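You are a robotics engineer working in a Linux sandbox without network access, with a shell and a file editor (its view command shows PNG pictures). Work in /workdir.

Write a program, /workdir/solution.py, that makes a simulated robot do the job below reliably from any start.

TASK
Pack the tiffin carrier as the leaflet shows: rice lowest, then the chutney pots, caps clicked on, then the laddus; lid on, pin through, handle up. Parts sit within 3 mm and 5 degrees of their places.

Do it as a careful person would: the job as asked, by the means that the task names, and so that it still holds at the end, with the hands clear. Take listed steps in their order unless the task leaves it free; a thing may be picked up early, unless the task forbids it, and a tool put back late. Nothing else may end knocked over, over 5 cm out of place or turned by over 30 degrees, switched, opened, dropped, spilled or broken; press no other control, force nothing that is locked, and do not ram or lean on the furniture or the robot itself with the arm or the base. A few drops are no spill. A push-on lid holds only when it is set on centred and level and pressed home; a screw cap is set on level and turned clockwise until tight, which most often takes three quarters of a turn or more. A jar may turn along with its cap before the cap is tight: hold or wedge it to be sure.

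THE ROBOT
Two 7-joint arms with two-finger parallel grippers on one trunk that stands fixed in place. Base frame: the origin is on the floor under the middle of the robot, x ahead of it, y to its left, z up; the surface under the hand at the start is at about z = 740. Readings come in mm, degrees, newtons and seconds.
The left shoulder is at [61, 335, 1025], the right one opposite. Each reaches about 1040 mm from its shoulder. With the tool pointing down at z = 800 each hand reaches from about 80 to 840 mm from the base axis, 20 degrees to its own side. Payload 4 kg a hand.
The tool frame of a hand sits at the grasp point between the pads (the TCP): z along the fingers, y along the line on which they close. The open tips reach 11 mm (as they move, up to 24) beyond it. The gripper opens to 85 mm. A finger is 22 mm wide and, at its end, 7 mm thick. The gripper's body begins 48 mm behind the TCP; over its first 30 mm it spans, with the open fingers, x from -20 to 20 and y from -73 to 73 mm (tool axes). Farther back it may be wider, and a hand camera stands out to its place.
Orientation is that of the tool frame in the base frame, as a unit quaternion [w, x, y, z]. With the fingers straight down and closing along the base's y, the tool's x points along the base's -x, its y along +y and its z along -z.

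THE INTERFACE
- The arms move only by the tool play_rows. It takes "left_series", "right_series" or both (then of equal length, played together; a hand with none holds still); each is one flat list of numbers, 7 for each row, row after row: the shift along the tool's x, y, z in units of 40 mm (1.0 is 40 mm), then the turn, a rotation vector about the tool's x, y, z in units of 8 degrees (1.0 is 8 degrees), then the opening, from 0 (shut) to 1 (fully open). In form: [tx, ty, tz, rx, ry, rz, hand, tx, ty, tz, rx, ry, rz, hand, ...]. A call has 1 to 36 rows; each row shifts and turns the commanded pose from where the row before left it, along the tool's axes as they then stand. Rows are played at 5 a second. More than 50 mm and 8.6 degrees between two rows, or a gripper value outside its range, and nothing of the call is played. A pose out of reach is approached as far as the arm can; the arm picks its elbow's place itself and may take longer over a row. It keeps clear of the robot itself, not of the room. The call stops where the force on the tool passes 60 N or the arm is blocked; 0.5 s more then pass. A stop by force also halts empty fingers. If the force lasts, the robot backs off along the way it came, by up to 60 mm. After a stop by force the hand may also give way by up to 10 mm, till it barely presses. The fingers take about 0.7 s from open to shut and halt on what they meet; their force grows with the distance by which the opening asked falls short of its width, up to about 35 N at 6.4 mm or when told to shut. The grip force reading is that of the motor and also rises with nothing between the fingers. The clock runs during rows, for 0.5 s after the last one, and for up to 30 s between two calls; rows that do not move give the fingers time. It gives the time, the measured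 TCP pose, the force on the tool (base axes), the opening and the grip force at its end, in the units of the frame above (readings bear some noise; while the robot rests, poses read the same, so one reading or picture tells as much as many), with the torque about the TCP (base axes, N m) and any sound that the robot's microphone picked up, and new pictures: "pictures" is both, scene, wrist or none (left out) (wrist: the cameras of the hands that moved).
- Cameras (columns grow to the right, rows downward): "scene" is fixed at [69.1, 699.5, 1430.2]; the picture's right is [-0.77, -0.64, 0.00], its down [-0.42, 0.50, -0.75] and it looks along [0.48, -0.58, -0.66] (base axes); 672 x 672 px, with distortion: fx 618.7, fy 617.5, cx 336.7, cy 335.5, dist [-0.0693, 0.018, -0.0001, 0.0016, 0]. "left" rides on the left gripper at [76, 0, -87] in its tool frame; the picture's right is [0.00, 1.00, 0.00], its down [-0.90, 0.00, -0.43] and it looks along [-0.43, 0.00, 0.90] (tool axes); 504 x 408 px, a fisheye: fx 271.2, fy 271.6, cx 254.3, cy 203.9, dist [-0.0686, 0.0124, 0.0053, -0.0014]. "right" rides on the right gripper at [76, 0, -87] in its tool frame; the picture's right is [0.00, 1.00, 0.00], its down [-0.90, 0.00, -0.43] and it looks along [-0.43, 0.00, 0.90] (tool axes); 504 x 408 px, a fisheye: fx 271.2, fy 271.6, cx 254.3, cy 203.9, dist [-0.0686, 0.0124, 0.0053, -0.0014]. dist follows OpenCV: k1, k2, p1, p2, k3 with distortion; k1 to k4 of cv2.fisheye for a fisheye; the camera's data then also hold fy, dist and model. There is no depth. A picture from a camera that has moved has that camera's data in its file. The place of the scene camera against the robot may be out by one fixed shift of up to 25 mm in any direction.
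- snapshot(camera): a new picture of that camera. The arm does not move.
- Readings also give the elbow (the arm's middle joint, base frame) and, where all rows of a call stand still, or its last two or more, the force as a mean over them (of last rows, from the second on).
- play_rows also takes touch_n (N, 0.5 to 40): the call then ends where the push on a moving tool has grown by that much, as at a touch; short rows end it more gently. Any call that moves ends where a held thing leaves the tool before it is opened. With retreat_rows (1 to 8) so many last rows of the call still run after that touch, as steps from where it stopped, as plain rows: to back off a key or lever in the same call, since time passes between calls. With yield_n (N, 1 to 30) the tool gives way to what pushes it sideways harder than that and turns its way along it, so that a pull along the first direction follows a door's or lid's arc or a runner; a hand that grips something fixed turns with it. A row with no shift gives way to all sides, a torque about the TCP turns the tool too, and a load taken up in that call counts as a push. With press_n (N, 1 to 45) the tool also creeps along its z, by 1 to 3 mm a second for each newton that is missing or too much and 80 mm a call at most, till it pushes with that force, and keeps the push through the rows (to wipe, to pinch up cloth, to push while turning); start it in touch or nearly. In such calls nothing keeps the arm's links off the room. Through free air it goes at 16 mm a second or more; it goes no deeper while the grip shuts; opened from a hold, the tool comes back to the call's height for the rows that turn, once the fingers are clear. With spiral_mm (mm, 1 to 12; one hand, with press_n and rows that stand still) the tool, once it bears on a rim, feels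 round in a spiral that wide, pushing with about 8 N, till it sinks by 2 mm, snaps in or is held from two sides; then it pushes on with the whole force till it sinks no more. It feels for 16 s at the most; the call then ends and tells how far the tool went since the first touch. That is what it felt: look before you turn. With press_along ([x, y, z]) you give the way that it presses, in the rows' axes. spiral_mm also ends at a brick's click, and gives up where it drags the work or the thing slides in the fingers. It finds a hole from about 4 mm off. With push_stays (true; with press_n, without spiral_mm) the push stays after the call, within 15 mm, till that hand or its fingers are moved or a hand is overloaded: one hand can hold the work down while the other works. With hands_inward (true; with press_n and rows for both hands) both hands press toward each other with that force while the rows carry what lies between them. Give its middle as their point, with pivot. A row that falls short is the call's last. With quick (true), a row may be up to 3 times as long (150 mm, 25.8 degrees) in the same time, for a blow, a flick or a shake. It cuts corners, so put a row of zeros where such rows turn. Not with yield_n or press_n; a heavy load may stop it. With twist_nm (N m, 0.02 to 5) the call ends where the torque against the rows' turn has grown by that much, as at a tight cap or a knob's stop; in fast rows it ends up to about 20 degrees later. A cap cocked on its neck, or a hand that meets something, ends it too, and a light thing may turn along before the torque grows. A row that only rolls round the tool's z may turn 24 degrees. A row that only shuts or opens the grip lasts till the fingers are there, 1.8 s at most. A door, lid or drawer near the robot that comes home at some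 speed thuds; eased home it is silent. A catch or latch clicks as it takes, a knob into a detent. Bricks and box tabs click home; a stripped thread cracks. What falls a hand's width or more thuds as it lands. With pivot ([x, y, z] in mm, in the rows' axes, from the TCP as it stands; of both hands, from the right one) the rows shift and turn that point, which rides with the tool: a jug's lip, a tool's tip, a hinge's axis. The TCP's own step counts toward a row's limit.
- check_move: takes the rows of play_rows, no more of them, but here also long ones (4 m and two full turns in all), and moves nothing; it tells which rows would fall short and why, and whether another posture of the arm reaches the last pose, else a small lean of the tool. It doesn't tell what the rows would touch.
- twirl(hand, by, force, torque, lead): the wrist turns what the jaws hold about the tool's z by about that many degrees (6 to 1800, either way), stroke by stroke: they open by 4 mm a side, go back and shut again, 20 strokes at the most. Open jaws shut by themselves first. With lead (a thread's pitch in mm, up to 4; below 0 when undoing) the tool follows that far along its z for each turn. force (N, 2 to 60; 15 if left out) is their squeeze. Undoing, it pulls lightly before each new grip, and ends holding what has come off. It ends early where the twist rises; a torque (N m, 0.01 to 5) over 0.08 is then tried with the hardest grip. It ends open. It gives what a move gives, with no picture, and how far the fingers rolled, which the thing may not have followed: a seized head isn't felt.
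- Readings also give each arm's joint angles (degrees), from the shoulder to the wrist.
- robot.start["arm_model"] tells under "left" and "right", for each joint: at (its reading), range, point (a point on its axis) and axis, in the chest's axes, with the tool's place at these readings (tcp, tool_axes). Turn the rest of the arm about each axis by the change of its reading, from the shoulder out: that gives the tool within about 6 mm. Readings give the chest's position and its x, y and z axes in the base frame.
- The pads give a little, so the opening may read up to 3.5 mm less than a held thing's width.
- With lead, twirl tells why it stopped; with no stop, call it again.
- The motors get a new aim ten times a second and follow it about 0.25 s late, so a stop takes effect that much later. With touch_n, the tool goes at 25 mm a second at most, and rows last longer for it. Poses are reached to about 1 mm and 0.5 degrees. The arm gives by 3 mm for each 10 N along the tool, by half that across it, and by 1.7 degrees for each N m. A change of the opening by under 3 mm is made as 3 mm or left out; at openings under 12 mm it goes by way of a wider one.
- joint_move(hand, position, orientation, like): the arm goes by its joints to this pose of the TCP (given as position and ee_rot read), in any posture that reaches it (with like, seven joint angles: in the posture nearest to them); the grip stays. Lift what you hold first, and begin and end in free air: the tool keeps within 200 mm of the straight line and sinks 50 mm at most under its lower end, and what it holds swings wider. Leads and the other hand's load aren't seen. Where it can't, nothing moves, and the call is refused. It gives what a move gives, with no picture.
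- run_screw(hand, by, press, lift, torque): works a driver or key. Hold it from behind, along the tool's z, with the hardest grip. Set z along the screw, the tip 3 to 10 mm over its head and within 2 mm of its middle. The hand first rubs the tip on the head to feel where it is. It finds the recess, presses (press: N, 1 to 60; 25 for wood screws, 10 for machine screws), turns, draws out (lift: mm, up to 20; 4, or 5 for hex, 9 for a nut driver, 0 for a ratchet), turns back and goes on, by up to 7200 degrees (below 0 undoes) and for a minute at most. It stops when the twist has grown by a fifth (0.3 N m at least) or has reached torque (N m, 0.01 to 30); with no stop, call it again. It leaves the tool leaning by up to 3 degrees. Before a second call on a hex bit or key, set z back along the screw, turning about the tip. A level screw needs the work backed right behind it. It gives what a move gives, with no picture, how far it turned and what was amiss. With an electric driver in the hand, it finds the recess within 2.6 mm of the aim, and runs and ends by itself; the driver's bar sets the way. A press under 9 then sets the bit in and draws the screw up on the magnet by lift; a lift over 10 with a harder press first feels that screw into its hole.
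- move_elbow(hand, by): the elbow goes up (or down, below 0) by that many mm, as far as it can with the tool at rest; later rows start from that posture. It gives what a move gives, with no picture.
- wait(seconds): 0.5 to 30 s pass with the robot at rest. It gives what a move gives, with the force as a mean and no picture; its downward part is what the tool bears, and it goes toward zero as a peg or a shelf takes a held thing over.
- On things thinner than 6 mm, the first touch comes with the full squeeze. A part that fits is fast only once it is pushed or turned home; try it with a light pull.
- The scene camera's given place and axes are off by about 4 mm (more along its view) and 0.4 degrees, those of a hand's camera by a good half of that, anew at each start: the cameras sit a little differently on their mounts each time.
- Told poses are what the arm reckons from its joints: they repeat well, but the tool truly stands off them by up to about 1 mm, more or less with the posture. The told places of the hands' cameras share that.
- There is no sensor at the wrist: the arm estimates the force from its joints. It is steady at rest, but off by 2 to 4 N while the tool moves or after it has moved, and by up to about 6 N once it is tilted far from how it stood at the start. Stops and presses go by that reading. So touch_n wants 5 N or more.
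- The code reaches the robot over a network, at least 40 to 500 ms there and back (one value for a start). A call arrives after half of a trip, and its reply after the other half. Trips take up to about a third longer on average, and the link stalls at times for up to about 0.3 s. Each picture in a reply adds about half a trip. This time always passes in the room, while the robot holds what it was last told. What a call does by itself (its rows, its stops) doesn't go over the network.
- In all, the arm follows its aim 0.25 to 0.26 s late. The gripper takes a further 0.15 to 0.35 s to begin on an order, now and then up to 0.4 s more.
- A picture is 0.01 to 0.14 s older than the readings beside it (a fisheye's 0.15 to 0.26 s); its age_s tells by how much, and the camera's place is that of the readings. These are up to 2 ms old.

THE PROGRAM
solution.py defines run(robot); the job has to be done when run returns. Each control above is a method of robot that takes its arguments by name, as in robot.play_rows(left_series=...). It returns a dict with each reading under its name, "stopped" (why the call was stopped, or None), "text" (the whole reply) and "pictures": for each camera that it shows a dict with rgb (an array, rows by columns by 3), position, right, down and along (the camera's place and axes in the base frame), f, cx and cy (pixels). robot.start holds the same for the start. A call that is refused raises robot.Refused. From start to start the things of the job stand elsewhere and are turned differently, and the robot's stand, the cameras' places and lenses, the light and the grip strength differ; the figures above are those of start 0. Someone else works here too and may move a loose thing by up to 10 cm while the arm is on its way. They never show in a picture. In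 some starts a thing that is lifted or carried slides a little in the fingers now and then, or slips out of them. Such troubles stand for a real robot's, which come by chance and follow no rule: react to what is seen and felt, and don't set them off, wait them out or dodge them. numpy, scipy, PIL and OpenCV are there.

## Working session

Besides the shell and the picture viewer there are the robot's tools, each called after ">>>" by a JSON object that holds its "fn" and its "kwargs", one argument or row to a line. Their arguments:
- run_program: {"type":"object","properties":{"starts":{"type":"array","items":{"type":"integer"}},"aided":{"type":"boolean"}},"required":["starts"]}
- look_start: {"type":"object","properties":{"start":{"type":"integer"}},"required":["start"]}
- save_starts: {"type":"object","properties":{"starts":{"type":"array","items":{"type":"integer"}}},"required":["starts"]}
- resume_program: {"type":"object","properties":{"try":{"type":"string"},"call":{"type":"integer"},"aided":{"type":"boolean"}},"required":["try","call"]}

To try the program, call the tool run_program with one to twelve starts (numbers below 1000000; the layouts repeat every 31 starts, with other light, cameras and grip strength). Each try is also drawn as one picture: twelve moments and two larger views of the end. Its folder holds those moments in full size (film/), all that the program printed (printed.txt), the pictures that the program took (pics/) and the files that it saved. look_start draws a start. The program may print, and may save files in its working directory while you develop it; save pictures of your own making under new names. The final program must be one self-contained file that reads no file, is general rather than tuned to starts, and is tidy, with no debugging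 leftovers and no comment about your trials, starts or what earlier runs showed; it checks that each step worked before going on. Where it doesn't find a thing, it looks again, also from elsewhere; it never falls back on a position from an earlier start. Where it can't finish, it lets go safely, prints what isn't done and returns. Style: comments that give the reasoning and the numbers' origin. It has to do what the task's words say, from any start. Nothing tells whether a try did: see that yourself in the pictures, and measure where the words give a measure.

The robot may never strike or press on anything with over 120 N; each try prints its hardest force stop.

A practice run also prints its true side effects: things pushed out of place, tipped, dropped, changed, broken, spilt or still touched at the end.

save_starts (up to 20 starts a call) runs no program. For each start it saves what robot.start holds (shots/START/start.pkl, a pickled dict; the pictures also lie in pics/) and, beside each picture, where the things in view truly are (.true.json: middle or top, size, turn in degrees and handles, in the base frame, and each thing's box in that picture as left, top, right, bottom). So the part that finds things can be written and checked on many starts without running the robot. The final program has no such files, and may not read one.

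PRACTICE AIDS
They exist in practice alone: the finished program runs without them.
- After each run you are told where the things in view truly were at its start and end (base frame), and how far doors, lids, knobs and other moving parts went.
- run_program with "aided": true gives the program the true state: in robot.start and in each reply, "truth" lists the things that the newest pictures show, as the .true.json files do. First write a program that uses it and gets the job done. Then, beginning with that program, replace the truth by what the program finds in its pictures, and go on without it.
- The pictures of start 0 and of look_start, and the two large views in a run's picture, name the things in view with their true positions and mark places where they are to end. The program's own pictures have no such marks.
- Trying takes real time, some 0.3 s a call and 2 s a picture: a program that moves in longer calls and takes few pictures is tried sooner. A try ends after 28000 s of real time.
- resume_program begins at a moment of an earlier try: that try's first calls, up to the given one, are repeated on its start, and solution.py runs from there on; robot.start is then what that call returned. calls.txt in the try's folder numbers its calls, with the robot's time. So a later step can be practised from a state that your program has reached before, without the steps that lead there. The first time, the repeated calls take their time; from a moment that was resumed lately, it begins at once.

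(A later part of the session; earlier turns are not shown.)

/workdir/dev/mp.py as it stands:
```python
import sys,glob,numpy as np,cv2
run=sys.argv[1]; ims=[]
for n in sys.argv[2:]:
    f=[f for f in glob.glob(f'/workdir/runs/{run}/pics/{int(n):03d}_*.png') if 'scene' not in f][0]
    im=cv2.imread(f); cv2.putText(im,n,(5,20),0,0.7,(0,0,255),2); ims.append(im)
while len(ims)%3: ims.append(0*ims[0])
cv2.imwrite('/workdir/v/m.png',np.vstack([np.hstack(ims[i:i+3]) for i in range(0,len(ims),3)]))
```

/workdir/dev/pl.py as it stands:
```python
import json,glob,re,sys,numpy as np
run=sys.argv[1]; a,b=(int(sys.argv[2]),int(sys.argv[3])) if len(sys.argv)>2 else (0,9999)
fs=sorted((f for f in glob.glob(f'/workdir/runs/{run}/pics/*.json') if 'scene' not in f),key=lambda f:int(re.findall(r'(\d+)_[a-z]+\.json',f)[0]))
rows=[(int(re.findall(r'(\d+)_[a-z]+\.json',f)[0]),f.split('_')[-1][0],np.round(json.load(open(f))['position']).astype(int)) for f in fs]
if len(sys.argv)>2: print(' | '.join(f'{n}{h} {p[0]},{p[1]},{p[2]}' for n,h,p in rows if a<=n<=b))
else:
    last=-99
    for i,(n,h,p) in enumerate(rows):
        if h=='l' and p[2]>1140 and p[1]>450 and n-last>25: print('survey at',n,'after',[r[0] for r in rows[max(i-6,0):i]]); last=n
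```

```bash
cd /workdir/dev; cat s6.py | sed -n 1,420p
```

```text
# ---------------------------------------------------------------- carrying

# Where else the pin's tip may truly be, as mm (down, aside); a hole leaves it 2 mm of play. Its weight turns it down.
PIN_SEARCH = ((0, 0), (3, 0), (0, 2.5), (0, -2.5), (-3, 0), (6, 0), (3, 2.5), (3, -2.5), (9, 0))
SLIDES = np.arange(-20, 20.1, 0.5)  # things slide straight up or down in the fingers


class Carry:
    """One thing's way in one hand, from its stand to its place."""

    def __init__(self, scene, stand, low=False):
        self.scene, self.source, self.low = scene, stand, low
        self.arm, self.thing, self.hold = stand[:3]
        self.in_hand = None                # the thing's pose in tool axes, while it is held
        self.taken = self.first = None     # that pose as the fingers closed, and a picture of it
        self.slid = 0.0                    # how far it has slid since
        self.heard = self.arm.rig.clicks   # a cap may click as early as it is set down
        self.number = None                 # of the step that packs it
        self.aim = self.seen = None        # in frame axes: where it is to stand, and where it was last seen
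        self.grasp = None                  # in frame axes: the tool's pose that holds it there, counted from its foot
        self.left_at = None                # the tool's pose as it let go there, until that has gone into `grasp`

    @property
    def top(self):
        """The TCP's height for crossing the table."""
        if self.low and self.in_hand:
            return self.source.pose.out(self.hold.tool.p)[2] + LOW
        return self.scene.top(self.thing)

    def way_up(self, tool, slant=False):
        return self.arm.ascent(tool, slant, self.top)

    def rise(self, slant=False):
        self.arm.play(self.way_up(self.arm.pose, slant)[1:], still=2)

    def lower(self, way):
        """Goes down a way up, feeling for anything that has come into it."""
        for stop in way[::-1]:
            if self.arm.feel(stop, 5):
                self.scene.touches.append(self.arm.pose)
                raise Trouble(f"something is in the way of the {self.thing.name}")

    def sight(self, by):
        view, thing = self.arm.look(), self.thing
        if thing.in_view(view) and not thing.refit([view], by):
            raise Trouble(f"the {thing.name} is no longer where it was")
        return view

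    def reach(self, action):
        """Brings the fingers down round the thing, acts and rises again.

        Someone may move it at any time, so it is looked at from the top, halfway and between the fingers.
        """
        arm, thing, slant = self.arm, self.thing, self.source.slant
        thing.pose = self.source.pose

        def way():
            return self.way_up(thing.pose @ self.hold.tool, slant)

        arm.travel(way()[-1], opening=self.hold.opening)
        self.scene.check_around(thing, self.sight(10))
        try:
            self.lower(way()[4:-1:3])
            self.sight(4)
            # Among other things, or rolled so that one of them meets the table, the fingers close where they stop.
            if isinstance(thing, Fallen) or abs(way()[0].R[2, 1]) > 0.05:
                self.lower(way()[2:3])
                arm.feel(way()[0], 3)
            else:
                self.lower([way()[0], way()[2]] if slant else way()[:1])
            if not thing.still_there(arm.look()):
                raise Trouble(f"the {thing.name} is no longer where it was")
            action(self)
        finally:
            if self.in_hand is None:
                arm.pivot = np.zeros(3)
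                if arm.opening != self.hold.opening:
                    arm.grip(self.hold.opening)
                self.rise(slant)
            else:
                arm.play(self.scene.bent_inward(self.source, self.way_up(arm.pose, slant))[1:], still=2)

    def squeeze(self, lightly=False):
        arm, hold = self.arm, self.hold
        if self.thing.shape == "laddu":
            # 2.5 mm short of its width gives about 6 N. With less than that, the fingers chatter.
            arm.grip(37.6)
            if arm.width < 39.9:
                asked = arm.width - 2.5
                arm.grip(44)  # the opening only follows changes of over 3 mm
                arm.grip(asked)
        else:
            # 2 mm short of a thing's width gives some 10 N, 4 mm 20 N and 7 mm the full 35 N.
            arm.grip(hold.width - (2 if lightly else 4 if self.thing.shape == "pot" else 7.5))
        if not self.grips() or arm.width > hold.width + 4:
            raise Trouble(f"the fingers missed the {self.thing.name}")

    def grips(self):
        """Whether something keeps the fingers from the opening asked.

        Free ones read up to 0.5 mm over it and, unless they are nearly shut, no force.
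        """
        arm = self.arm
        return arm.width > arm.opening + 1.3 or arm.opening > 20 and arm.read("finger_force") > 1.5

    def close(self):
        seen, planned = self.arm.pose.inverse() @ self.thing.pose, self.hold.tool.inverse()
        self.squeeze()
        self.first = self.arm.look()
        # The jaws centre a thing along their closing line, and a tier's wall across it too; the rest is as it was seen.
        self.in_hand = self.taken = planned.moved((seen.p - planned.p) * (self.thing.shape != "tier", 0, 1))
        self.arm.pivot = self.in_hand.out(PIN_TIP / 2 * X * (self.thing.shape == "pin"))

    def release(self):
        self.arm.grip(self.hold.release)
        self.in_hand, self.arm.pivot = None, np.zeros(3)

    def let_go(self):
        """Releases the thing at its place in the frame."""
        self.left_at = self.arm.pose
        self.release()

    def slide_marks(self, view):
        """How well a view shows the load at each of the SLIDES."""
        thing, moves = self.thing, np.array(shifts(1, *np.outer(SLIDES, Z)))
        found = [evidence(thing.outline, border, view.tool @ self.taken, [view], moves)
                 for border in (None, thing.kind.border)]
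        return gaussian_filter1d(sum(total / max(count, 1) for total, count in found), 2)

    def track(self, view):
        """Follows a slide once the load shows clearly at another height, and hardly at the present one.

        Only the change since the first picture counts, which leaves the camera's errors out.
        """
        first, now = self.slide_marks(self.first) * (np.abs(SLIDES) <= 4), self.slide_marks(view)
        slides = SLIDES - SLIDES[first.argmax()]
        if 0.6 * first.max() < now.max() and now[np.abs(slides - self.slid) <= 1].max() < 0.6 * now.max():
            self.slid = slides[now.argmax()]
            self.in_hand = self.taken.moved(self.slid * Z @ view.tool.R)

    def look(self):
        """A picture past the load, whose pose in the fingers is checked first."""
        view, thing = self.arm.look(), self.thing
        if not self.grips():
            raise Slip(f"the {thing.name} has left the hand")
        if thing.is_round:
            self.track(view)
        thing.pose = view.tool @ self.in_hand
        return view.without(thing.hull()) if thing.is_round else view

    def head_end(self, view, glare=np.inf):
        """The last row of the picture that shows the held pin's red head, or anything brighter than the glare."""
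        column, row = np.int32(view.project(view.tool.out(self.taken.p)))
        tones = view.tones[:row + 35, column - 12:column + 13]
        head = (tones @ (1, 0.5, 0) > 0.62) | (tones[..., 2] > glare)  # 0.62 lies between red and wood
        return np.flatnonzero(head.mean(1) > 0.25).max(initial=0)

    def check_hold(self, view):
        """The fittings leave no room for a load that has slid far; it has to be taken anew."""
        if self.thing.shape == "pin":  # 9 rows are 4 mm of slide or 16 degrees of droop; a highlight bleaches the red
            slid = self.head_end(view, 0.5) < self.head_end(self.first) - 8
        else:
            slid = abs(self.slid) > 7
        if slid:
            raise Trouble(f"the {self.thing.name} has slid in the fingers")

    def set_down(self, goal, early):
        """Lowers the load until it bears. Returns whether that is no more than `early` mm above the goal."""
        arm = self.arm
        if self.thing.shape == "laddu":  # its light hold would slide before a touch is felt
            arm.feel(goal.moved(0.5 * Z), 3)
        elif not arm.feel(goal.moved(-20 * Z), 2):
            raise Trouble(f"the {self.thing.name} finds nothing to stand on")
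        return arm.pose.p[2] - goal.p[2] < early

    def shift_to(self, goal):
        """Moves a load that stands in the frame by a few mm, just off its floor."""
        goal = goal.lifted_to(self.arm.pose.p[2])
        self.arm.move(self.arm.pose.moved(2 * Z), goal.moved(2 * Z), step=2, still=2)
        self.set_down(goal, 3)

    def turn_upright(self):
        """Between the strokes the fingers stay on either side of the thing, so that it can't roll off."""
        arm, thing = self.arm, self.thing
        arm.pivot = (tip_reach(self.hold.width) - PAD) * Z
        rolls = thing.shape == "cap" and thing.tilt == 180
        for start, end in strokes(self.source):
            arm.move(arm.pose.moved(3 * Z), start.moved(3 * Z), start, step=6, still=2)
            self.squeeze(lightly=rolls)
            arm.move(start.moved(18 * Z), end.moved(18 * Z), end.moved(8 * Z), step=6, still=2)
            self.set_down(end, 0)
            if rolls:
                # On its rim a cap would topple back. It is rolled 40 degrees further, turning between the pads.
                return arm.move(arm.pose.moved(polar(-18, thing.yaw, -4)), step=3, still=2)
            arm.grip(self.hold.opening)

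    def leave(self, stand):
        """Puts the load down on the table."""
        arm = self.arm

        def way():
            return self.way_up(stand.pose @ self.in_hand.inverse(), stand.slant)

        arm.travel(way()[-1], top=self.top)
        self.look()
        try:
            self.lower(way()[3:-1:3])
            self.look()
            if not self.set_down(way()[0], 22):
                raise Trouble(f"something is in the way of the {self.thing.name}")
            self.release()
            self.thing.pose = stand.pose
        finally:
            self.rise(stand.slant)

    def sight_frame(self, R):
        """Looks at the frame from above. Past any load but the pin, too little shows for more than a fine correction."""
        arm, frame = self.arm, self.scene.frame
        arm.travel(arm.viewpoint(frame.pose.p, frame.pose.R @ R, self.top), top=self.top)
        view = self.look()
        if self.thing.is_round:
            found = frame.fit([view], shifts(4, X, Y)) or frame.shows_rim(view)
        else:
            found = frame.refit([view], 14)
        if not found:
            raise Trouble("the frame is no longer where it was")
        self.check_hold(view)
        return view

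    def pack(self, fitting, pot=None):
        """Lowers the load to its place in the frame, a cap onto its pot."""
        arm, frame = self.arm, self.scene.frame
        place = Pose(at_height(pot.seen if pot else self.aim, self.aim[2]), fitting.place.R)

        def goal():
            return frame.pose @ place.moved(miss) @ self.in_hand.inverse()

        # A load that lands on a rim, 5 mm (a cap 7 mm) too high, is tried again a little to each side.
        for miss in (0 * X, *polar(1.5, heading(place.p) + np.array([180, 60, 300]))):
            view = self.sight_frame(place.R @ self.in_hand.R.T)
            seen = pot and frame.holds(pot.thing, place.p - CAP_SEAT * Z, view)
            if seen is not None:
                place = Pose(at_height(seen, place.p[2]), place.R)
            arm.move(goal().moved(fitting.entry), step=30, still=2)
            try:
                self.lower([goal().moved(25 * Z)])
                self.check_hold(self.look())
                self.lower([goal().moved(10 * Z)])
                if self.set_down(goal(), 5 if pot else 3.2):
                    if pot:
                        self.click(frame.pose @ Pose(self.aim, place.R) @ self.in_hand.inverse())
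                    return self.let_go()
            finally:
                self.rise()
        raise Trouble(f"the {self.thing.name} does not come to rest at its height")

    def inspect(self, frame, view):
        """Finds the packed thing in a view from above. Returns whether it is there."""
        seen = frame.holds(self.thing, self.aim if self.seen is None else at_height(self.seen, self.aim[2]), view)
        if seen is not None:
            self.seen = seen
            if self.left_at:
                self.grasp, self.left_at = (frame.pose.inverse() @ self.left_at).moved(-seen), None
        return seen is not None

    def nudge(self, frame):
        """Takes the packed thing again as it was left, and moves it to its aim."""
        arm = self.arm
        start = (frame.pose @ self.grasp.moved(self.seen)).lifted_to(TABLE + self.aim[2] + self.hold.tool.p[2])
        arm.travel(arm.drawn_in(start.lifted_to(CRUISE)), opening=self.hold.release)
        arm.move(start.moved(max(TABLE + FRAME_TOP + 40 - start.p[2], 20) * Z))
        try:
            self.lower([start])
            self.squeeze()
            off = arm.pose.R @ (start.into(arm.pose.p) * (1, 0, 1))  # along the closing line, the jaws take that out
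            self.shift_to(start.moved(flat(off + frame.pose.R @ (self.aim - self.seen))))
        finally:
            self.let_go()
            self.rise()

    @property
    def clicked(self):
        return self.arm.rig.clicks > self.heard

    def press(self):
        """Pushes straight down, harder and harder, until the cap clicks or the fingers slide down over it."""
        arm, level = self.arm, self.arm.pose.p[2]
        # The arm gives twice as much along the tool as across it: this way of creeping pushes straight down.
        along, resting = unit((-Z @ arm.pose.R) * (0.5, 0.5, 1)), arm.read("force")[2]
        for force in (12, 20, 26, 32, 38, 45):
            if not self.clicked and arm.pose.p[2] > level - 5:
                arm.play([], still=8, press_n=force, press_along=[float(v) for v in along])
        for _ in range(4):  # the arm's springing, 0.3 mm for each newton, is taken back the way it came
            push = arm.read("force")[2] - resting
            if push > 3:
                arm.move(arm.pose.moved(-(0.3 * push + 0.8) * arm.pose.R @ along), step=4, still=2)

    def press_with_tips(self, held):
        """Lets the cap go, presses its middle with the lowest edge of the shut fingers, and takes it again."""
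        arm, across = self.arm, held.R[:, 0]
        tips = tips_at(held.out(self.in_hand.out(self.thing.kind.height * Z)) + PAD * np.sign(across[2]) * across, held.R, 0)
        arm.grip(self.hold.release)
        arm.move(held.moved(25 * Z), step=10)
        arm.grip(0)
        arm.move(tips.moved(8 * Z), step=5, still=2)
        if arm.feel(tips.moved(-12 * Z), 2):
            self.press()
        arm.move(tips.moved(8 * Z), held.moved(25 * Z), step=5)
        arm.grip(self.hold.release)
        self.lower([held])
        self.squeeze()

    def click(self, goal):
        """Presses the cap until it clicks. That drags the pot aside by some 3 mm, so it is then put at the goal."""
        level = self.arm.pose.p[2]
        with suppress(Trouble):  # once it has clicked, the cap must be let go whatever happens
            self.press()
            if not self.clicked:  # a weak grip bears only 20 N, which is less than some caps take
                self.press_with_tips(self.arm.pose.lifted_to(level))
            if self.clicked:
                self.shift_to(goal)
        if not self.clicked:
            raise Trouble("the cap does not click")

    def thread(self, fitting):
        """Pushes the pin through both uprights."""
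        arm, frame, place = self.arm, self.scene.frame, fitting.place

        def goal(tip, z=HOLE_Z):
            return frame.pose @ Pose((tip + PIN_TIP, 0, z), place.R) @ self.in_hand.inverse()

        def strain():
            view = self.look()
            self.check_hold(view)
            return np.array([arm.read("force") @ frame.pose.R[:, 0], frame.tipping(view)])

        def goes_to(tip, free):
            """A pin that misses a hole tips the carrier by 2 degrees, with 3 to 5 N. One sign alone may be noise."""
            now = arm.pose.out(self.in_hand.out(PIN_TIP * X))
            arm.move(arm.pose.moved(frame.pose.out((tip, 0, HOLE_Z)) - now), step=3, still=3)
            return (strain() - free) @ (1, 1.5) < 4.5

        def passes(hole):
            arm.move(goal(hole + 7), step=6, still=3)
            free = strain()
            return goes_to(hole - 12, free) and goes_to(hole - 22, free)

        for down, aside in PIN_SEARCH:
            self.in_hand = self.taken
            self.sight_frame(place.R @ self.in_hand.R.T)
            # A pin that has drooped in the fingers is turned back by bearing its end on the upright's top.
            arm.travel(*self.way_up(goal(UPRIGHT_X - 30, FRAME_TOP + 1))[::-1], top=self.top)
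            arm.move(*(goal(UPRIGHT_X + tip, FRAME_TOP + 10) for tip in (-30, 14)), goal(UPRIGHT_X + 14), step=10)
            self.in_hand = self.taken @ Pose(0 * X, turn((0, down, aside), np.degrees(1 / PIN_TIP)))
            try:
                if passes(UPRIGHT_X) and passes(-UPRIGHT_X):
                    arm.move(goal(place.p[0] - PIN_TIP), step=4, still=2)
                    self.let_go()
                    return arm.move(arm.pose.moved(-50 * arm.pose.R[:, 2]), step=15)
            finally:
                if self.in_hand is not None:
                    arm.move(goal(UPRIGHT_X + 14), step=8)
        raise Trouble("the pin does not find its holes")


# --------------------------------------------------------------------- job

# Bearing, distance, roll and lean of the views over the table; the rolled ones help to calibrate.
SURVEY = ((22, 380, 0, -20), (22, 600, 0, -20), (-18, 600, 0, -20), (-18, 380, 0, -20), (0, 500, 100, 0), (0, 500, -100, 0))


class Job:
    def __init__(self, robot):
        self.rig = Rig(robot)
        self.arms = list(self.rig.arms)
        self.scene = self.carry = self.active = None
        self.packed = {}           # the carry of each step that is done, by the step's number
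        self.offset = np.zeros(3)  # how far the top tier stands off the frame's middle
        self.surveys, self.setbacks, self.finished = 0, 0, False

    @property
    def todo(self):
        return [number for number in range(len(STEPS)) if number not in self.packed]

    def missing(self):
        return Counter(STEPS[number].name for number in self.todo) - Counter(thing.name for thing in self.scene.loose)

    def missing_small(self):
        return [name for name in self.missing() if name.split()[-1] in Fallen.SHAPES]

    def book(self, carry, done=True):
        """Counts a step as done, or as no longer done."""
        if done:
            self.packed[carry.number] = carry
        else:
            del self.packed[carry.number]
        self.scene.frame.stack(sum(c.thing.is_big for c in self.packed.values()), self.scene.frame.raised)

    def uppermost(self):
        """The carries of the packed things that a hand can get at."""
        layer = {}
        for number, carry in sorted(self.packed.items()):
            # A tier or the lid hides all that came before, and the hand can't get at it under what comes after.
            layer = {slot: c for slot, c in layer.items() if not (c.thing.is_big or carry.thing.is_big)}
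            layer[round(heading(STEPS[number].place))] = carry
        return list(layer.values())

    def arm_near(self, p):
        return min(self.arms, key=lambda arm: apart(arm.shoulder, p))

    def use(self, arm):
        """Only one arm is over the table at a time; with None, neither is."""
        if self.active not in (None, arm):
            self.active.park()
        self.active = arm
        return arm

    def sweep(self, arm, stations, skew):
```

```bash
cd /workdir/dev; cat s6.py | sed -n 420,760p
```

```text
    def sweep(self, arm, stations, skew):
        views = []
        for bearing, far, roll, lean in stations:
            pose = arm.station((bearing + skew) * arm.side, far + 2 * skew, arm.cruise + 20, roll * arm.side, lean)
            self.use(arm).travel(arm.drawn_in(pose), opening=FULL_OPENING)
            views.append(arm.look())
        return views

    def survey(self):
        """Finds what is left to pack, each time from other places. Returns what has moved since the last time."""
        wanted = Counter(["frame"] + [STEPS[number].name for number in self.todo])
        before, skew = self.scene, (0, 9, -9)[self.surveys % 3]
        self.surveys += 1
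        self.use(None)
        views = {arm: self.sweep(arm, SURVEY, skew) for arm in self.arms[::-1]}
        table = TableMap(sum(views.values(), []))
        for arm in self.arms:
            outer = [(62, far, 0, -20) for far in (600, 380)
                     if table.on_table[table.cells(arm.station(62 * arm.side, far, 0).p)]]
            views[arm] += self.sweep(arm, outer, skew)
        if not before:  # an arm that sees too little of the table to calibrate on has no work there either
            errors = {arm: calibrate(views[arm]) for arm in self.arms}
            views = {arm: views[arm] for arm in self.arms if errors[arm] is not None}
        table = TableMap(sum(views.values(), []))
        known, stack = [], (0, FOLDED)
        if before:
            doubtful = [t for t in before.loose if isinstance(t, Fallen)] + [self.carry and self.carry.thing]
            known = [t for t in (before.frame, *before.loose) if t not in doubtful and t.stays(table.views)]
            stack = before.frame.stacked, before.frame.raised
        things = find_things(table, wanted, known, *stack)
        if not any(thing.name == "frame" for thing in things):
            raise Trouble("the frame is not to be seen")
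        self.arms = [arm for arm in self.arms if arm in views]
        self.scene = scene = Scene(table, things, self.arms, self.setbacks, before.touches if before else [])
        if self.missing():
            scene.mark_odd_spots()
        table.forget_pictures()
        for arm in () if before else self.arms:
            # Views from close over free table tell the camera's shift from its turn.
            spots = islice(scene.free_poses(Thing("tier", standing(Z)), [arm]), 1)
            error = calibrate(views[arm] + [view for spot in spots for view in self.close_views(arm, spot.p)])
            arm.mount_error = errors[arm] if error is None else error
        self.use(None)
        return [thing for thing in scene.loose if before and thing not in known]

    def look_closely(self, names, p, reach=16):
        """Which of the small things lies near a place on the table, and how; None if none does."""
        arm, spots = self.arm_near(p), self.scene.spots_around(p, reach)
        views = self.close_views(arm, p) or [self.use(arm).travel(arm.viewpoint(p, arm.pose.R)) or arm.look()]
        return next(filter(None, (examine(name, spots, views) for name in names if len(spots))), None)

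    def follow(self, thing, reach=16):
        """Puts what a close look shows in the place of a small thing, and returns it. A fallen pot may be any."""
        self.scene.loose.remove(thing)
        names = sorted((name for name in KINDS if name.endswith(thing.shape)), key=lambda name: name != thing.name)
        found = self.look_closely(names, thing.pose.p, reach)
        self.scene.loose += filter(None, [found])
        return found

    def search_frame(self):
        """A missing small thing that lies in the top tier, else a packed one that has been knocked; or None."""
        scene, frame = self.scene, self.scene.frame
        layer = [carry for carry in self.uppermost() if carry.thing.shape in Fallen.SHAPES]
        if frame.stacked not in (1, 2, 3) or not (layer or self.missing_small()):
            return None
        arm = self.arm_near(frame.pose.p)
        views = [self.overview(arm)]
        for p in frame.pose.out(polar(55, (90, 210, 330))):
            arm.travel(arm.viewpoint(p, views[0].tool.R))
            views.append(arm.look())
        scene.inside = [carry.thing for carry in layer if any(carry.inspect(frame, view) for view in views)]

        def find(name):
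            rest = views
            for thing in scene.inside:
                if thing.shape in (name.split()[-1], "cap"):  # what could be taken for it
                    rest = [view.without(thing.hull()) for view in rest]
            return examine(name, frame.spots_inside(), rest)

        stray = next(filter(None, map(find, self.missing_small())), None)
        for carry in layer:
            if not stray and carry.thing not in scene.inside and carry.thing.shape != "cap":
                self.book(carry, False)
                stray = find(carry.thing.name)
        return stray

    def find_stray(self):
        """Looks for a small thing that the survey has missed, in the frame and at odd spots. The clearest find counts."""
        best = self.search_frame()
        for p in self.scene.odd if self.missing_small() else ():
            if best is None or best.strength < 0.33:
                found = self.look_closely(self.missing_small(), p)
                best = max(filter(None, (best, found)), key=lambda thing: thing.strength, default=None)
        if best:
            self.scene.loose.append(best)
            self.scene.odd = [p for p in self.scene.odd if self.missing() and apart(p, best.pose.p) > 40]

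    def stand_up(self, thing):
        """Brings a fallen thing upright onto the table, looking after each move how it has come to lie."""
        scene, name = self.scene, thing.name
        for _ in range(6):
            if not isinstance(thing, Fallen):
                return
            stand = scene.turning_stand(thing, thing.pose)
            if stand:
                self.take(stand, Carry.turn_upright)
            if stand or self.shift_low(thing) or self.set_aside(thing):
                thing = self.follow(thing, 40)  # a cap falls over by 32 mm
            elif not thing.on_table:
                scene.give += 4
            elif not self.make_room(thing):
                break
        raise Trouble(f"the {name} can't be stood upright")

    def shift_low(self, thing):
        take = thing.on_table and self.scene.any_stand(thing)
        leave = take and self.scene.low_way(take)
        if leave:
            self.take(take, low=True).leave(leave)
        return bool(leave)

    def take_stock(self, moved):
        """After a setback: makes sure how things lie, and stands up on the table what has fallen."""
        scene, last = self.scene, self.carry
        for thing in moved:
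            if thing.shape in Fallen.SHAPES:
                self.follow(thing)
        for carry in self.packed.values():
            carry.left_at = None  # the frame may have been moved since
        if last and last.number is not None and last.thing.shape not in Fallen.SHAPES and last.thing.name in self.missing():
            self.book(last)  # it may have dropped into its place
        for carry in self.uppermost():
            if carry.thing.shape not in Fallen.SHAPES:
                self.confirm(carry)
        for _ in range(6):
            self.find_stray()
            fallen = [thing for thing in scene.loose if isinstance(thing, Fallen)]
            if not fallen:
                break
            self.stand_up(fallen[0])
        if self.missing() and self.setbacks < 2:  # later on, it may come to light as others are packed
            raise Trouble("not found: " + ", ".join(self.missing()))
        if self.packed:
            self.true_up(self.overview(self.uppermost()[-1].arm))

    def close_views(self, arm, point):
        """Views of a point of the table from 200 mm off, from as many as three sides."""
        views, obstacles = [], self.scene.obstacles()
        for lean, yaw in product((0, 20, -40, -20), range(0, 360, 20)):
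            R = pointing_down(yaw, lean)
            way = arm.ascent(Pose(at_height(point, TABLE) - 110 * R[:, 2], R))
            if len(views) < 3 and all(apart(way[0].out(arm.mount), view.camera.p) > 110 for view in views) \
                    and arm.ease(way[0]) > 1 and all(clearance(arm.balls(p, FULL_OPENING), obstacles) > 15 for p in way):
                self.use(arm).travel(*way[::-1], opening=FULL_OPENING)
                views.append(arm.look())
        return views

    def overview(self, arm, attempt=0):
        """A picture from above the frame, with an upright on either side and the fingers out of the way."""
        frame = self.scene.frame
        poses = [arm.viewpoint(frame.pose.p, pointing_down(frame.pose.yaw + yaw, lean))
                 for lean in (-20, -10, 0, 10) for yaw in (270, 90, 240, 300, 60, 120)]
        misses = [apart(pose.out(arm.mount), frame.pose.p) + 999 * (arm.ease(pose) < -1) for pose in poses]
        self.use(arm).travel(poses[np.argsort(np.maximum(misses, 30), kind="stable")[attempt]], opening=FULL_OPENING)
        view = arm.look()
        if not self.todo:
            frame.find_handle(view)
        if not frame.refit([view], 6):
            raise Trouble("the frame is no longer where it was")
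        return view

    def take(self, stand, action=Carry.close, low=False):
        self.use(stand.arm)
        self.carry = Carry(self.scene, stand, low)
        self.carry.reach(action)
        return self.carry

    def set_aside(self, thing, kept=(), then=None):
        way = self.scene.way_aside(thing, kept, then)
        if way:
            self.take(way[0]).leave(way[1])
        return bool(way)

    def make_room(self, thing):
        """Sets the nearest neighbour aside that stands within a hand's width of the thing."""
        around = np.array([(*thing.pose.p, thing.kind.radius + 90)])
        gaps = {t: clearance(around, [t.posts()]) for t in self.scene.loose if t is not thing}
        return any(self.set_aside(t, kept=[around]) for t in sorted(gaps, key=gaps.get) if gaps[t] < 0)

    def lay_pin_flat(self, pin):
        arm = self.use(self.arm_near(pin.pose.p))
        R = pointing_down(heading(arm.shoulder - pin.pose.p), -20)
        # Its height shows only in views from both sides.
        pin.locate([arm.travel(arm.viewpoint(pin.pose.out((80, side, 0)), R)) or arm.look() for side in (-110, 110, 0)])
        if not (self.set_aside(pin, then=len(STEPS) - 1) or self.set_aside(pin)):
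            raise Trouble("the pin can't be reached")

    def prepare(self):
        """Lays the pin flat, and puts the empty frame where the hands can work in it."""
        scene = self.scene
        if not self.packed and (not scene.suits(scene.frame.pose, 1.5) or scene.shuts_in(scene.frame.pose, scene.loose)):
            scene.goal = scene.frame_goal()
        for pin in [t for t in scene.loose if t.shape == "pin" and not t.is_flat]:
            self.lay_pin_flat(pin)
        while scene.goal:
            for thing in scene.in_the_way(scene.goal.p):
                if not self.set_aside(thing):
                    raise Trouble(f"the {thing.name} is in the way")
            take, leave = scene.frame_way(scene.goal)
            self.take(take).leave(leave)
            self.overview(take.arm)
            if abs(wrap(leave.pose.yaw - scene.goal.yaw)) < 1:
                scene.goal = None

    def plan(self, number):
        """A stand and a fitting for a step. A thing out of reach or hemmed in is first put elsewhere."""
        scene, name = self.scene, STEPS[number].name
        for _ in range(4):
            things = [t for t in scene.loose if t.name == name and not isinstance(t, Fallen)]
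            if not things:
                raise Trouble(f"no upright {name} is to be seen")
            things.sort(key=lambda t: apart(t.pose.p, scene.frame.pose.p), reverse=True)
            way = scene.direct_way(number, [(t, t.pose) for t in things])
            if way:
                return way
            if not (any(self.set_aside(t, then=number) for t in things) or self.make_room(things[0])):
                break
        raise Trouble(f"the {name} can't be brought to its place")

    def step(self, number):
        stand, fitting = self.plan(number)
        scene, thing = self.scene, stand.thing
        if thing.shape == "pin":
            self.overview(stand.arm)
        carry = self.take(stand)
        carry.number, carry.grasp = number, Pose(0 * Z, fitting.place.R) @ stand.hold.tool
        # The aim lies halfway between the leaflet's place in the frame and that in the tier below.
        carry.aim = fitting.place.p + self.offset / 2 * (thing.shape != "pin")
        if thing.shape == "pin":
            carry.thread(fitting)
        else:
            carry.pack(fitting, self.packed[number - len(POT_SLOTS)] if thing.shape == "cap" else None)
        scene.loose.remove(thing)
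        self.book(carry)
        view = self.confirm(carry)
        scene.fresh, scene.touches, scene.setbacks, self.setbacks = False, [], 0, 0
        self.true_up(view)

    def confirm(self, carry):
        """A view from above that shows a packed thing at its place. For a cap, its click is proof enough."""
        for attempt in range(3):
            view = self.overview(carry.arm, attempt)
            if carry.inspect(self.scene.frame, view) or attempt == 2 and carry.thing.shape == "cap":
                return view
        self.book(carry, False)
        raise Trouble(f"the {carry.thing.name} is not at its place")

    def true_up(self, view):
        """Nudges the uppermost things to their places; a hand that packs one may also have brushed the next."""
        frame = self.scene.frame

        def excess(carry):
            # A pot shifts again under its cap. Of the 3 mm allowed, over half is left for the picture's error.
            return apart(carry.seen, carry.aim) - {"pot": 2.5, "tier": 1, "lid": 1}.get(carry.thing.shape, 1.2)

        for nudges_left in range(4, -1, -1):
            worst = max((c for c in self.uppermost() if c.inspect(frame, view)), key=excess, default=None)
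            if worst and worst.thing.is_big:
                self.offset = flat(worst.seen)
            if not (worst and excess(worst) > 0 and nudges_left):
                return
            self.use(worst.arm)
            worst.nudge(frame)
            view = self.overview(worst.arm)

    def raise_handle(self):
        """Swings the handle up to its stop by its grip, until a picture shows it there."""
        frame = self.scene.frame
        arm, R = next(handle_ways(self.arms, frame.pose), (None, None))
        if arm is None:
            raise Trouble("the handle can't be reached")
        for each in self.arms:
            each.cruise = TABLE + HINGE_Z + HANDLE_REACH + 45
        for _ in range(4):
            self.overview(arm)
            if frame.raised > RAISED - 3:
                self.finished = True
                return self.use(None)
            arc = [handle_grasp(frame.pose, R, raised) for raised in np.arange(frame.raised, RAISED + 2.5, 2.5)]
            arm.travel(*arm.ascent(arc[0])[:2:-1], opening=30)
            try:
                if not arm.feel(arc[0], 5):
                    arm.grip(11.5)  # lightly, so that the grip can roll between the pads
                    arm.play(arc, still=2)
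            except Slip as slip:
                print(slip)
            finally:
                arm.grip(30)
                arm.move(arm.pose.moved(-20 * arm.pose.R[:, 2]), step=10)
        raise Trouble("the handle does not stay up")

    def put_down(self):
        """Frees the hand, on free table if there is any."""
        carry, scene = self.carry, self.scene
        if carry is None or carry.in_hand is None:
            return
        carry.low, kept = False, [np.array([(*scene.frame.pose.p, 250)])]  # the frame may have been moved by 100 mm
        for _ in range(4):
            if not carry.grips():
                break
            stand = carry.thing is not scene.frame and scene.free_stand(carry.arm, carry.thing, carry.hold, kept)
            try:
                return carry.leave(stand or carry.source)
            except Trouble as trouble:
                print(trouble)
                kept.append(np.array([(*(stand or carry.source).pose.p, 80)]))
        else:
            carry.arm.feel(carry.arm.pose.lifted_to(TABLE), 5)
        carry.release()

    def run(self):
        for arm in self.arms:
            arm.park()
        while not self.finished and self.setbacks < 10 and self.surveys < 50:
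            try:
                self.put_down()
                self.take_stock(self.survey())
                self.prepare()
                while self.todo:
                    self.step(self.todo[0])
                self.raise_handle()
            except Trouble as trouble:
                print(trouble)
                self.setbacks += not isinstance(trouble, Slip)  # slips come by chance, and are no fault of the way
        self.put_down()
        self.use(None)


def run(robot):
    job = Job(robot)
    try:
```

```bash
cd /workdir/dev; python3 pl.py 045_start712 590 760; sed -n 560,660p /workdir/runs/045_start712/calls.txt | awk '{printf "%s:%s:%s | ", $1,$2,substr($4,1,4)}'
```

```text
593r 551,-76,1009 | 599r 598,6,1129 | 603l 511,452,1107 | 607l 511,452,928 | 609l 512,451,868 | 611l 513,451,868 | 614l 576,21,1108 | 617l 586,81,1045 | 623l 576,21,1107 | 627l 587,82,1046 | 633l 577,21,1107 | 636l 588,80,1045 | 643l 454,420,1149 | 645l 668,473,1147 | 648l 616,47,1146 | 650l 421,146,1148 | 652l 536,330,1126 | 655l 512,183,1126 | 659r 452,-421,1148 | 661r 667,-471,1147 | 665r 614,-47,1150 | 667r 419,-147,1148 | 669r 534,-330,1127 | 672r 511,-183,1127 | 676l 598,5,1128 | 678l 598,5,1128 | 689l 598,4,1128 | 701l 598,4,1129 | 705r 777,-79,1129 | 709r 823,-69,906 | 712r 822,-70,846 | 714r 822,-70,845 | 719r 506,-293,1130 | 724r 506,-293,882 | 731r 598,4,1129 | 734r 422,-247,1089 | 738r 423,-248,866 | 740r 422,-251,805 | 742r 422,-252,805 | 746r 597,6,1085 | 750r 673,-388,982 | 752r 670,-370,982 | 754r 668,-360,983 | 756r 646,-244,982 | 758r 642,-227,982 | 760r 642,-216,981
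560:1355.9:snap | 561:1357.8:play | 562:1360.7:play | 563:1360.8:snap | 564:1362.6:play | 565:1364.5:play | 566:1366.0:play | 567:1368.0:play | 568:1369.7:play | 569:1369.8:snap | 570:1371.7:play | 571:1374.5:play | 572:1374.5:snap | 573:1376.6:play | 574:1378.3:play | 575:1379.7:play | 576:1381.7:play | 577:1383.4:play | 578:1383.5:snap | 579:1385.3:play | 580:1388.2:play | 581:1388.3:snap | 582:1389.9:play | 583:1391.9:play | 584:1393.6:play | 585:1396.6:play | 586:1408.2:join | 587:1412.0:play | 588:1412.1:snap | 589:1414.9:play | 590:1414.9:snap | 591:1418.7:play | 592:1420.0:move | 593:1420.1:snap | 594:1422.9:play | 595:1422.9:snap | 596:1427.5:play | 597:1427.5:snap | 598:1434.3:play | 599:1435.9:move | 600:1435.9:snap | 601:1437.9:play | 602:1440.1:join | 603:1443.3:play | 604:1443.4:snap | 605:1446.1:play | 606:1446.2:snap | 607:1450.0:play | 608:1451.3:move | 609:1451.3:snap | 610:1454.1:play | 611:1454.2:snap | 612:1458.7:play | 613:1458.8:snap | 614:1465.6:play | 615:1467.3:move | 616:1467.3:snap | 617:1472.1:play | 618:1474.5:join | 619:1479.4:play | 620:1479.5:snap | 621:1481.1:play | 622:1481.2:snap | 623:1485.9:play | 624:1486.9:play | 625:1490.3:play | 626:1492.5:play | 627:1494.7:play | 628:1496.5:play | 629:1498.0:play | 630:1499.6:play | 631:1501.5:play | 632:1506.1:play | 633:1506.2:snap | 634:1510.8:play | 635:1512.0:play | 636:1515.3:play | 637:1517.5:play | 638:1519.5:play | 639:1521.0:play | 640:1522.5:play | 641:1524.2:play | 642:1526.2:play | 643:1530.9:play | 644:1531.0:snap | 645:1534.1:play | 646:1541.7:join | 647:1547.5:play | 648:1547.5:snap | 649:1552.0:play | 650:1556.3:play | 651:1560.7:play | 652:1560.7:snap | 653:1563.9:play | 654:1566.3:play | 655:1566.4:snap | 656:1568.0:play | 657:1568.0:snap | 658:1571.6:play | 659:1579.4:play | 660:1581.0:play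 | 
```

```bash
cd /workdir/dev; python3 mp.py 045_start712 599 611 614 617 623 627 633 636 676; sed -n 545,586p /workdir/runs/045_start712/calls.txt | awk '{printf "%s:%s:%s | ", $1,$2,substr($4,1,4)}'
```

```text
545:1317.6:snap | 546:1320.6:play | 547:1327.0:join | 548:1331.2:play | 549:1331.2:snap | 550:1333.6:play | 551:1337.8:play | 552:1342.0:play | 553:1342.1:snap | 554:1345.9:play | 555:1345.9:snap | 556:1348.2:play | 557:1348.3:snap | 558:1351.5:play | 559:1355.9:play | 560:1355.9:snap | 561:1357.8:play | 562:1360.7:play | 563:1360.8:snap | 564:1362.6:play | 565:1364.5:play | 566:1366.0:play | 567:1368.0:play | 568:1369.7:play | 569:1369.8:snap | 570:1371.7:play | 571:1374.5:play | 572:1374.5:snap | 573:1376.6:play | 574:1378.3:play | 575:1379.7:play | 576:1381.7:play | 577:1383.4:play | 578:1383.5:snap | 579:1385.3:play | 580:1388.2:play | 581:1388.3:snap | 582:1389.9:play | 583:1391.9:play | 584:1393.6:play | 585:1396.6:play | 586:1408.2:join | 
```

View /workdir/v/m.png

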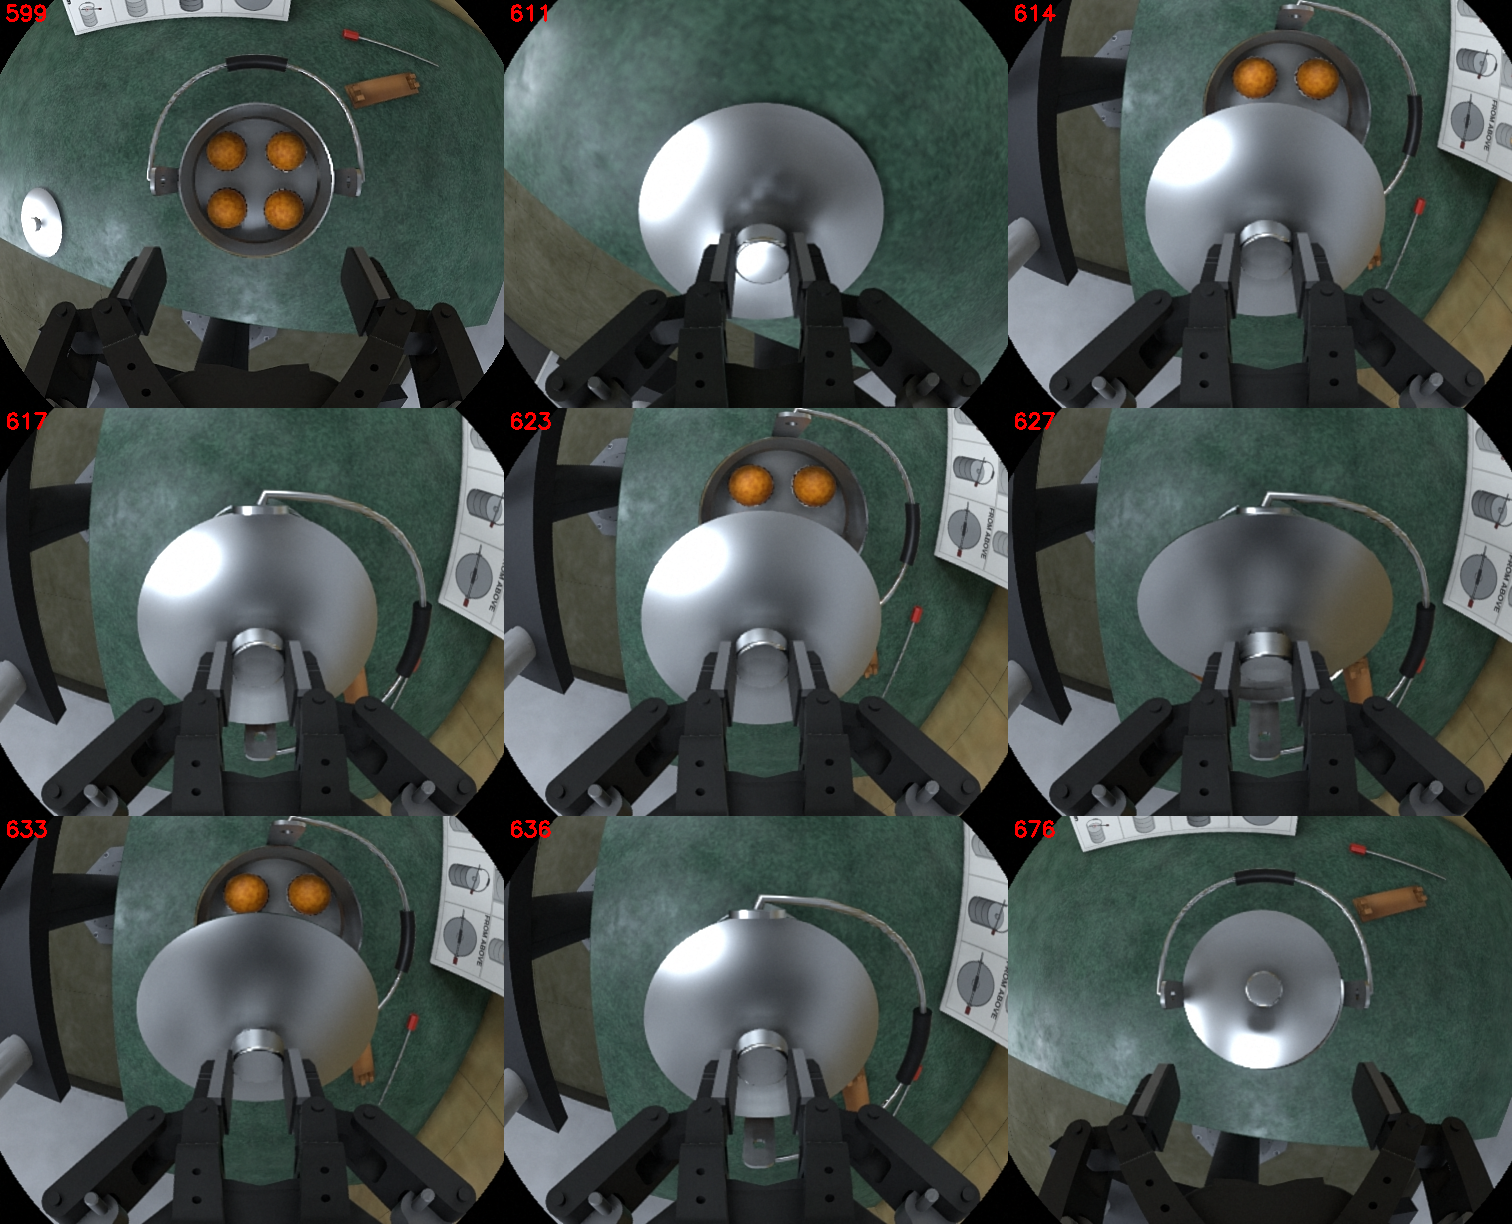

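```bash
cd /workdir/dev; cat s2.py
```

```text
# -------------------------------------------------------------------- arms

UPPER_ARM, FOREARM, WRIST_TO_TCP = 420.8, 314.3, 309.2  # from the arm model's joint points
ROW_MM, ROW_DEGREES, FULL_OPENING = 40.0, 8.0, 85.0     # units of play_rows
CRUISE = TABLE + 280  # here a held tier, 53 mm under the TCP, passes 20 mm over the frame


class Arm:
    """One arm, moved along straight legs with its elbow up."""

    def __init__(self, rig, name):
        self.rig, self.name = rig, name
        self.side = 1 if name == "left" else -1
        chest = np.array(rig.reading["chest position"], float)
        first, second = rig.reading["arm_model"][name]["point"][:2]
        self.shoulder = chest + at_height(first, second[2])
        self.opening = FULL_OPENING  # as commanded
        self.cruise = CRUISE         # the height at which it crosses the table
        self.pivot = np.zeros(3)     # the point, in tool axes, that keeps to straight lines
        self.mount, self.mount_error = None, np.zeros(6)
        self.parking = self.station(40 * self.side, 400, 1130, -90 * self.side)

    def read(self, what):
        return self.rig.reading[f"{self.name}_{what}"]

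    @property
    def pose(self):
        w, x, y, z = self.read("ee_rot")
        return Pose(self.read("position"), Rotation.from_quat([x, y, z, w]).as_matrix())

    @property
    def width(self):
        return float(self.read("grip_width"))

    def station(self, bearing, far, z, roll=0.0, lean=0.0):
        """A pose as seen from the shoulder; at a roll of 0 the camera is on the far side."""
        return Pose(at_height(self.shoulder + polar(far, bearing), z), pointing_down(bearing + 180 + roll, lean))

    def posture(self, pose):
        """The elbow-up posture for a pose."""
        to_wrist = pose.p - WRIST_TO_TCP * pose.R[:, 2] - self.shoulder
        far = np.linalg.norm(to_wrist)
        d = min(max(far, 150), UPPER_ARM + FOREARM - 1)
        pitch = np.arccos(to_wrist[2] / far) - np.arccos((UPPER_ARM ** 2 + d * d - FOREARM ** 2) / (2 * UPPER_ARM * d))
        upper = unit(flat(to_wrist)) * np.sin(pitch) + Z * np.cos(pitch)
        fore = unit(to_wrist * d / far - UPPER_ARM * upper)
        return dict(far=far, bearing=heading(to_wrist), pitch=np.degrees(pitch), fore=fore,
                    elbow=angle_between(upper, fore), wrist=angle_between(fore, pose.R[:, 2]),
                    roll=-heading(fore @ pose.R))

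    def reach(self, pose):
        """Margin, roughly in degrees, to a straight elbow and to the end of joint 6."""
        q = self.posture(pose)
        return min((722 - q["far"]) / 2, 110 - q["wrist"])

    def ease(self, pose):
        """Margin to all limits of the arm; a pose can be used from 0 up."""
        q = self.posture(pose)
        return min(self.reach(pose), (q["far"] - 300) / 2, q["wrist"] - 18,
                   156 - abs(q["roll"]), 80 - abs(self.side * q["bearing"] - 20))

    def drawn_in(self, pose):
        """The pose, drawn towards the shoulder as far as the arm's reach asks."""
        inward = unit(flat(self.shoulder - pose.p))
        for _ in range(12):
            margin = self.reach(pose)
            if margin > -0.2:
                break
            pose = pose.moved(inward * (0.5 - 2.2 * margin))
        return pose

    def balls(self, pose, width):
        """Hand, wrist joint and forearm at a pose, for `clearance`."""
        wrist = pose.p - WRIST_TO_TCP * pose.R[:, 2]
        forearm = wrist - np.outer((0, 50, 100, 150), self.posture(pose)["fore"])
        return np.vstack([placed(pose, hand_balls(round(width))), np.column_stack([forearm, np.full(4, 55)])])

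    def wound(self, pose):
        """The pose's yaw and tilt, the yaw counted so that joint 7 needn't cross its stop.

        The stop lies where the camera points back along the forearm.
        """
        q, (yaw, tilt) = self.posture(pose), yaw_and_tilt(pose.R)
        near = q["bearing"] + 180 - q["roll"]
        return np.array([near + wrap(yaw - near), *tilt])

    def legs(self, stops, step):
        """Poses through the stops, one for a row, with a gentle start and end of each leg.

        The tilt turns along with the yaw, which keeps a load level. Short
        steps turn slowly too: the wrist lags, and would cut a fast swing by 4 mm.
        """
        poses = []
        for a, b in zip(stops, stops[1:]):
            first, change = self.wound(a), self.wound(b) - self.wound(a)
            if abs(wrap(change[0])) < 10:
                change[0] = wrap(change[0])
            start, way = a.out(self.pivot), b.out(self.pivot) - a.out(self.pivot)
            count = int(np.ceil(max(np.linalg.norm(way) / step, np.linalg.norm(change) / min(step / 2, 7.5), 1e-6)))
            for share in np.cumsum([0.5] + [1.0] * (count - 1) + [0.5]) / count:
                yaw, *tilt = first + share * change
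                R = turn(Z, yaw) @ turn(tilt, 1) @ DOWN
                poses.append(Pose(start + share * way - R @ self.pivot, R))
        return poses

    def ascent(self, pose, slant=False, top=0.0):
        """Poses from this one up to a height, upright or slanting with the tool, drawn in to stay in reach."""
        back = slant * flat(pose.R[:, 2]) / pose.R[2, 2]
        rise = max((top or self.cruise) - pose.p[2], 0)
        heights = [h for h in (5, 15, *range(35, 300, 25)) if h < rise - 4] + [rise]
        return [pose] + [self.drawn_in(pose.moved(h * Z + max(h - 15, 0) * back)) for h in heights]

    def crossing(self, start, goal):
        return [self.drawn_in(p) for p in self.legs([start, goal], 36)[:-1]] + [goal]

    def play(self, poses, opening=None, still=0, **options):
        """Plays the poses, one a row. Returns whether that ended at a touch.

        Rows are counted from the measured pose, which takes out the arm's sag.
        """
        if opening is not None:
            self.opening = float(np.clip(opening, 0, FULL_OPENING))
        poses = list(poses)
        poses += [poses[-1] if poses else self.pose] * still
        while poses:
            here, series = self.pose, []
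            while poses and len(series) < 36 * 7:
                step = here.inverse() @ poses[0]
                row = np.concatenate([step.p / ROW_MM, turn_vector(step.R) / ROW_DEGREES])
                length = max(np.linalg.norm(row[:3]) / 1.2, np.linalg.norm(row[3:]) / 1.05)
                if length > 1:  # more than a row may take
                    row /= np.ceil(length)
                    here = here @ Pose(row[:3] * ROW_MM, turn(row[3:], ROW_DEGREES))
                else:
                    here = poses.pop(0)
                series += [*map(float, row), self.opening / FULL_OPENING]
            reply = self.rig.call("play_rows", **{f"{self.name}_series": series}, **options)
            if reply["stopped"] and "touch_n" in options and "as was asked" in reply["stopped"]:
                return True
            if reply["stopped"]:
                kind = Slip if "left the tool" in reply["stopped"] else Trouble
                raise kind(f"the {self.name} arm was {reply['stopped'].split(';')[0]}")
            if "out of reach" in reply["text"] and difference(self.pose, here) > 3:
                raise OutOfReach(f"the {self.name} arm can't reach its goal")
        return False

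    def move(self, *stops, step=40.0, **options):
        return self.play(self.legs([self.pose, *stops], step), **options)

    def feel(self, goal, step):
        """Moves until something is met, and returns whether it was.

        The force reading wanders by up to 4 N, so a touch must come twice at one place.
        """
        last = None
        while self.move(goal, step=step, touch_n=6, still=2):
            if last is not None and np.linalg.norm(self.pose.p - last) < 2:
                return True
            last = self.pose.p
        return False

    def travel(self, *stops, top=0.0, **options):
        """Rises, crosses to the first stop and goes on through the others.

        Two still rows end it, as a picture is up to 0.26 s older than its readings.
        """
        up = self.ascent(self.pose, top=top)
        self.play(up[1:] + self.crossing(up[-1], stops[0]) + list(stops[1:]), still=2, **options)
        # The arm spreads each roll over its joints, which swings the elbow aside; joint 3 shows how far.
        _, pitch, swing = self.read("joint angles")[:3]
        if abs(swing) > 25 and pitch > 10:
            self.rig.call("move_elbow", hand=self.name, by=150)

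    def grip(self, opening):
        """Sets the opening. A thing that is lost as the fingers close still lies between them, so they go on."""
        for _ in range(3):
            with suppress(Slip):
                self.play([], opening, still=3)
                break

    def park(self):
        """Rises from any posture and goes by the joints into the elbow-up one, beside the work."""
        up = self.ascent(self.pose, top=self.cruise + 40)
        near = at_height(self.shoulder + 400 * unit(flat(up[-1].p - self.shoulder)), 1110)
        with suppress(OutOfReach):  # in another posture the arm reaches less far, but it still rises
            self.play(up[1:] + self.legs([up[-1], Pose(near, pointing_down(yaw_and_tilt(up[-1].R)[0]))], 40))
        q = self.posture(self.parking)
        like = [-self.side * q["bearing"], q["pitch"], 0, q["elbow"], 0, q["wrist"], self.side * q["roll"]]
        x, y, z, w = Rotation.from_matrix(self.parking.R).as_quat()
        self.rig.call("joint_move", hand=self.name, position=[float(v) for v in self.parking.p],
                      orientation=[float(v) for v in (w, x, y, z)], like=[float(v) for v in like])

    def viewpoint(self, point, R, z=0.0):
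        """The pose that has the camera above the point, as far as the arm reaches."""
        return self.drawn_in(Pose(at_height(point - R @ self.mount, z or self.cruise), R))

    def look(self):
        picture = self.rig.call("snapshot", camera=self.name)["pictures"][self.name]
        if self.mount is None:
            self.mount = self.pose.into(picture["position"])
        return View(picture, self.pose, self.width, self.mount, self.mount_error)


class Rig:
    """The robot and its latest readings."""

    def __init__(self, robot):
        self.robot, self.reading = robot, dict(robot.start)
        self.arms = (Arm(self, "right"), Arm(self, "left"))
        self.clicks = 0  # heard so far

    def call(self, control, **arguments):
        try:
            reply = getattr(self.robot, control)(**arguments)
        except self.robot.Refused as refusal:
            raise Trouble(f"{control} was refused: {refusal}") from None
        self.reading.update(reply)
        self.clicks += "snap" in reply["text"]
        return reply
```

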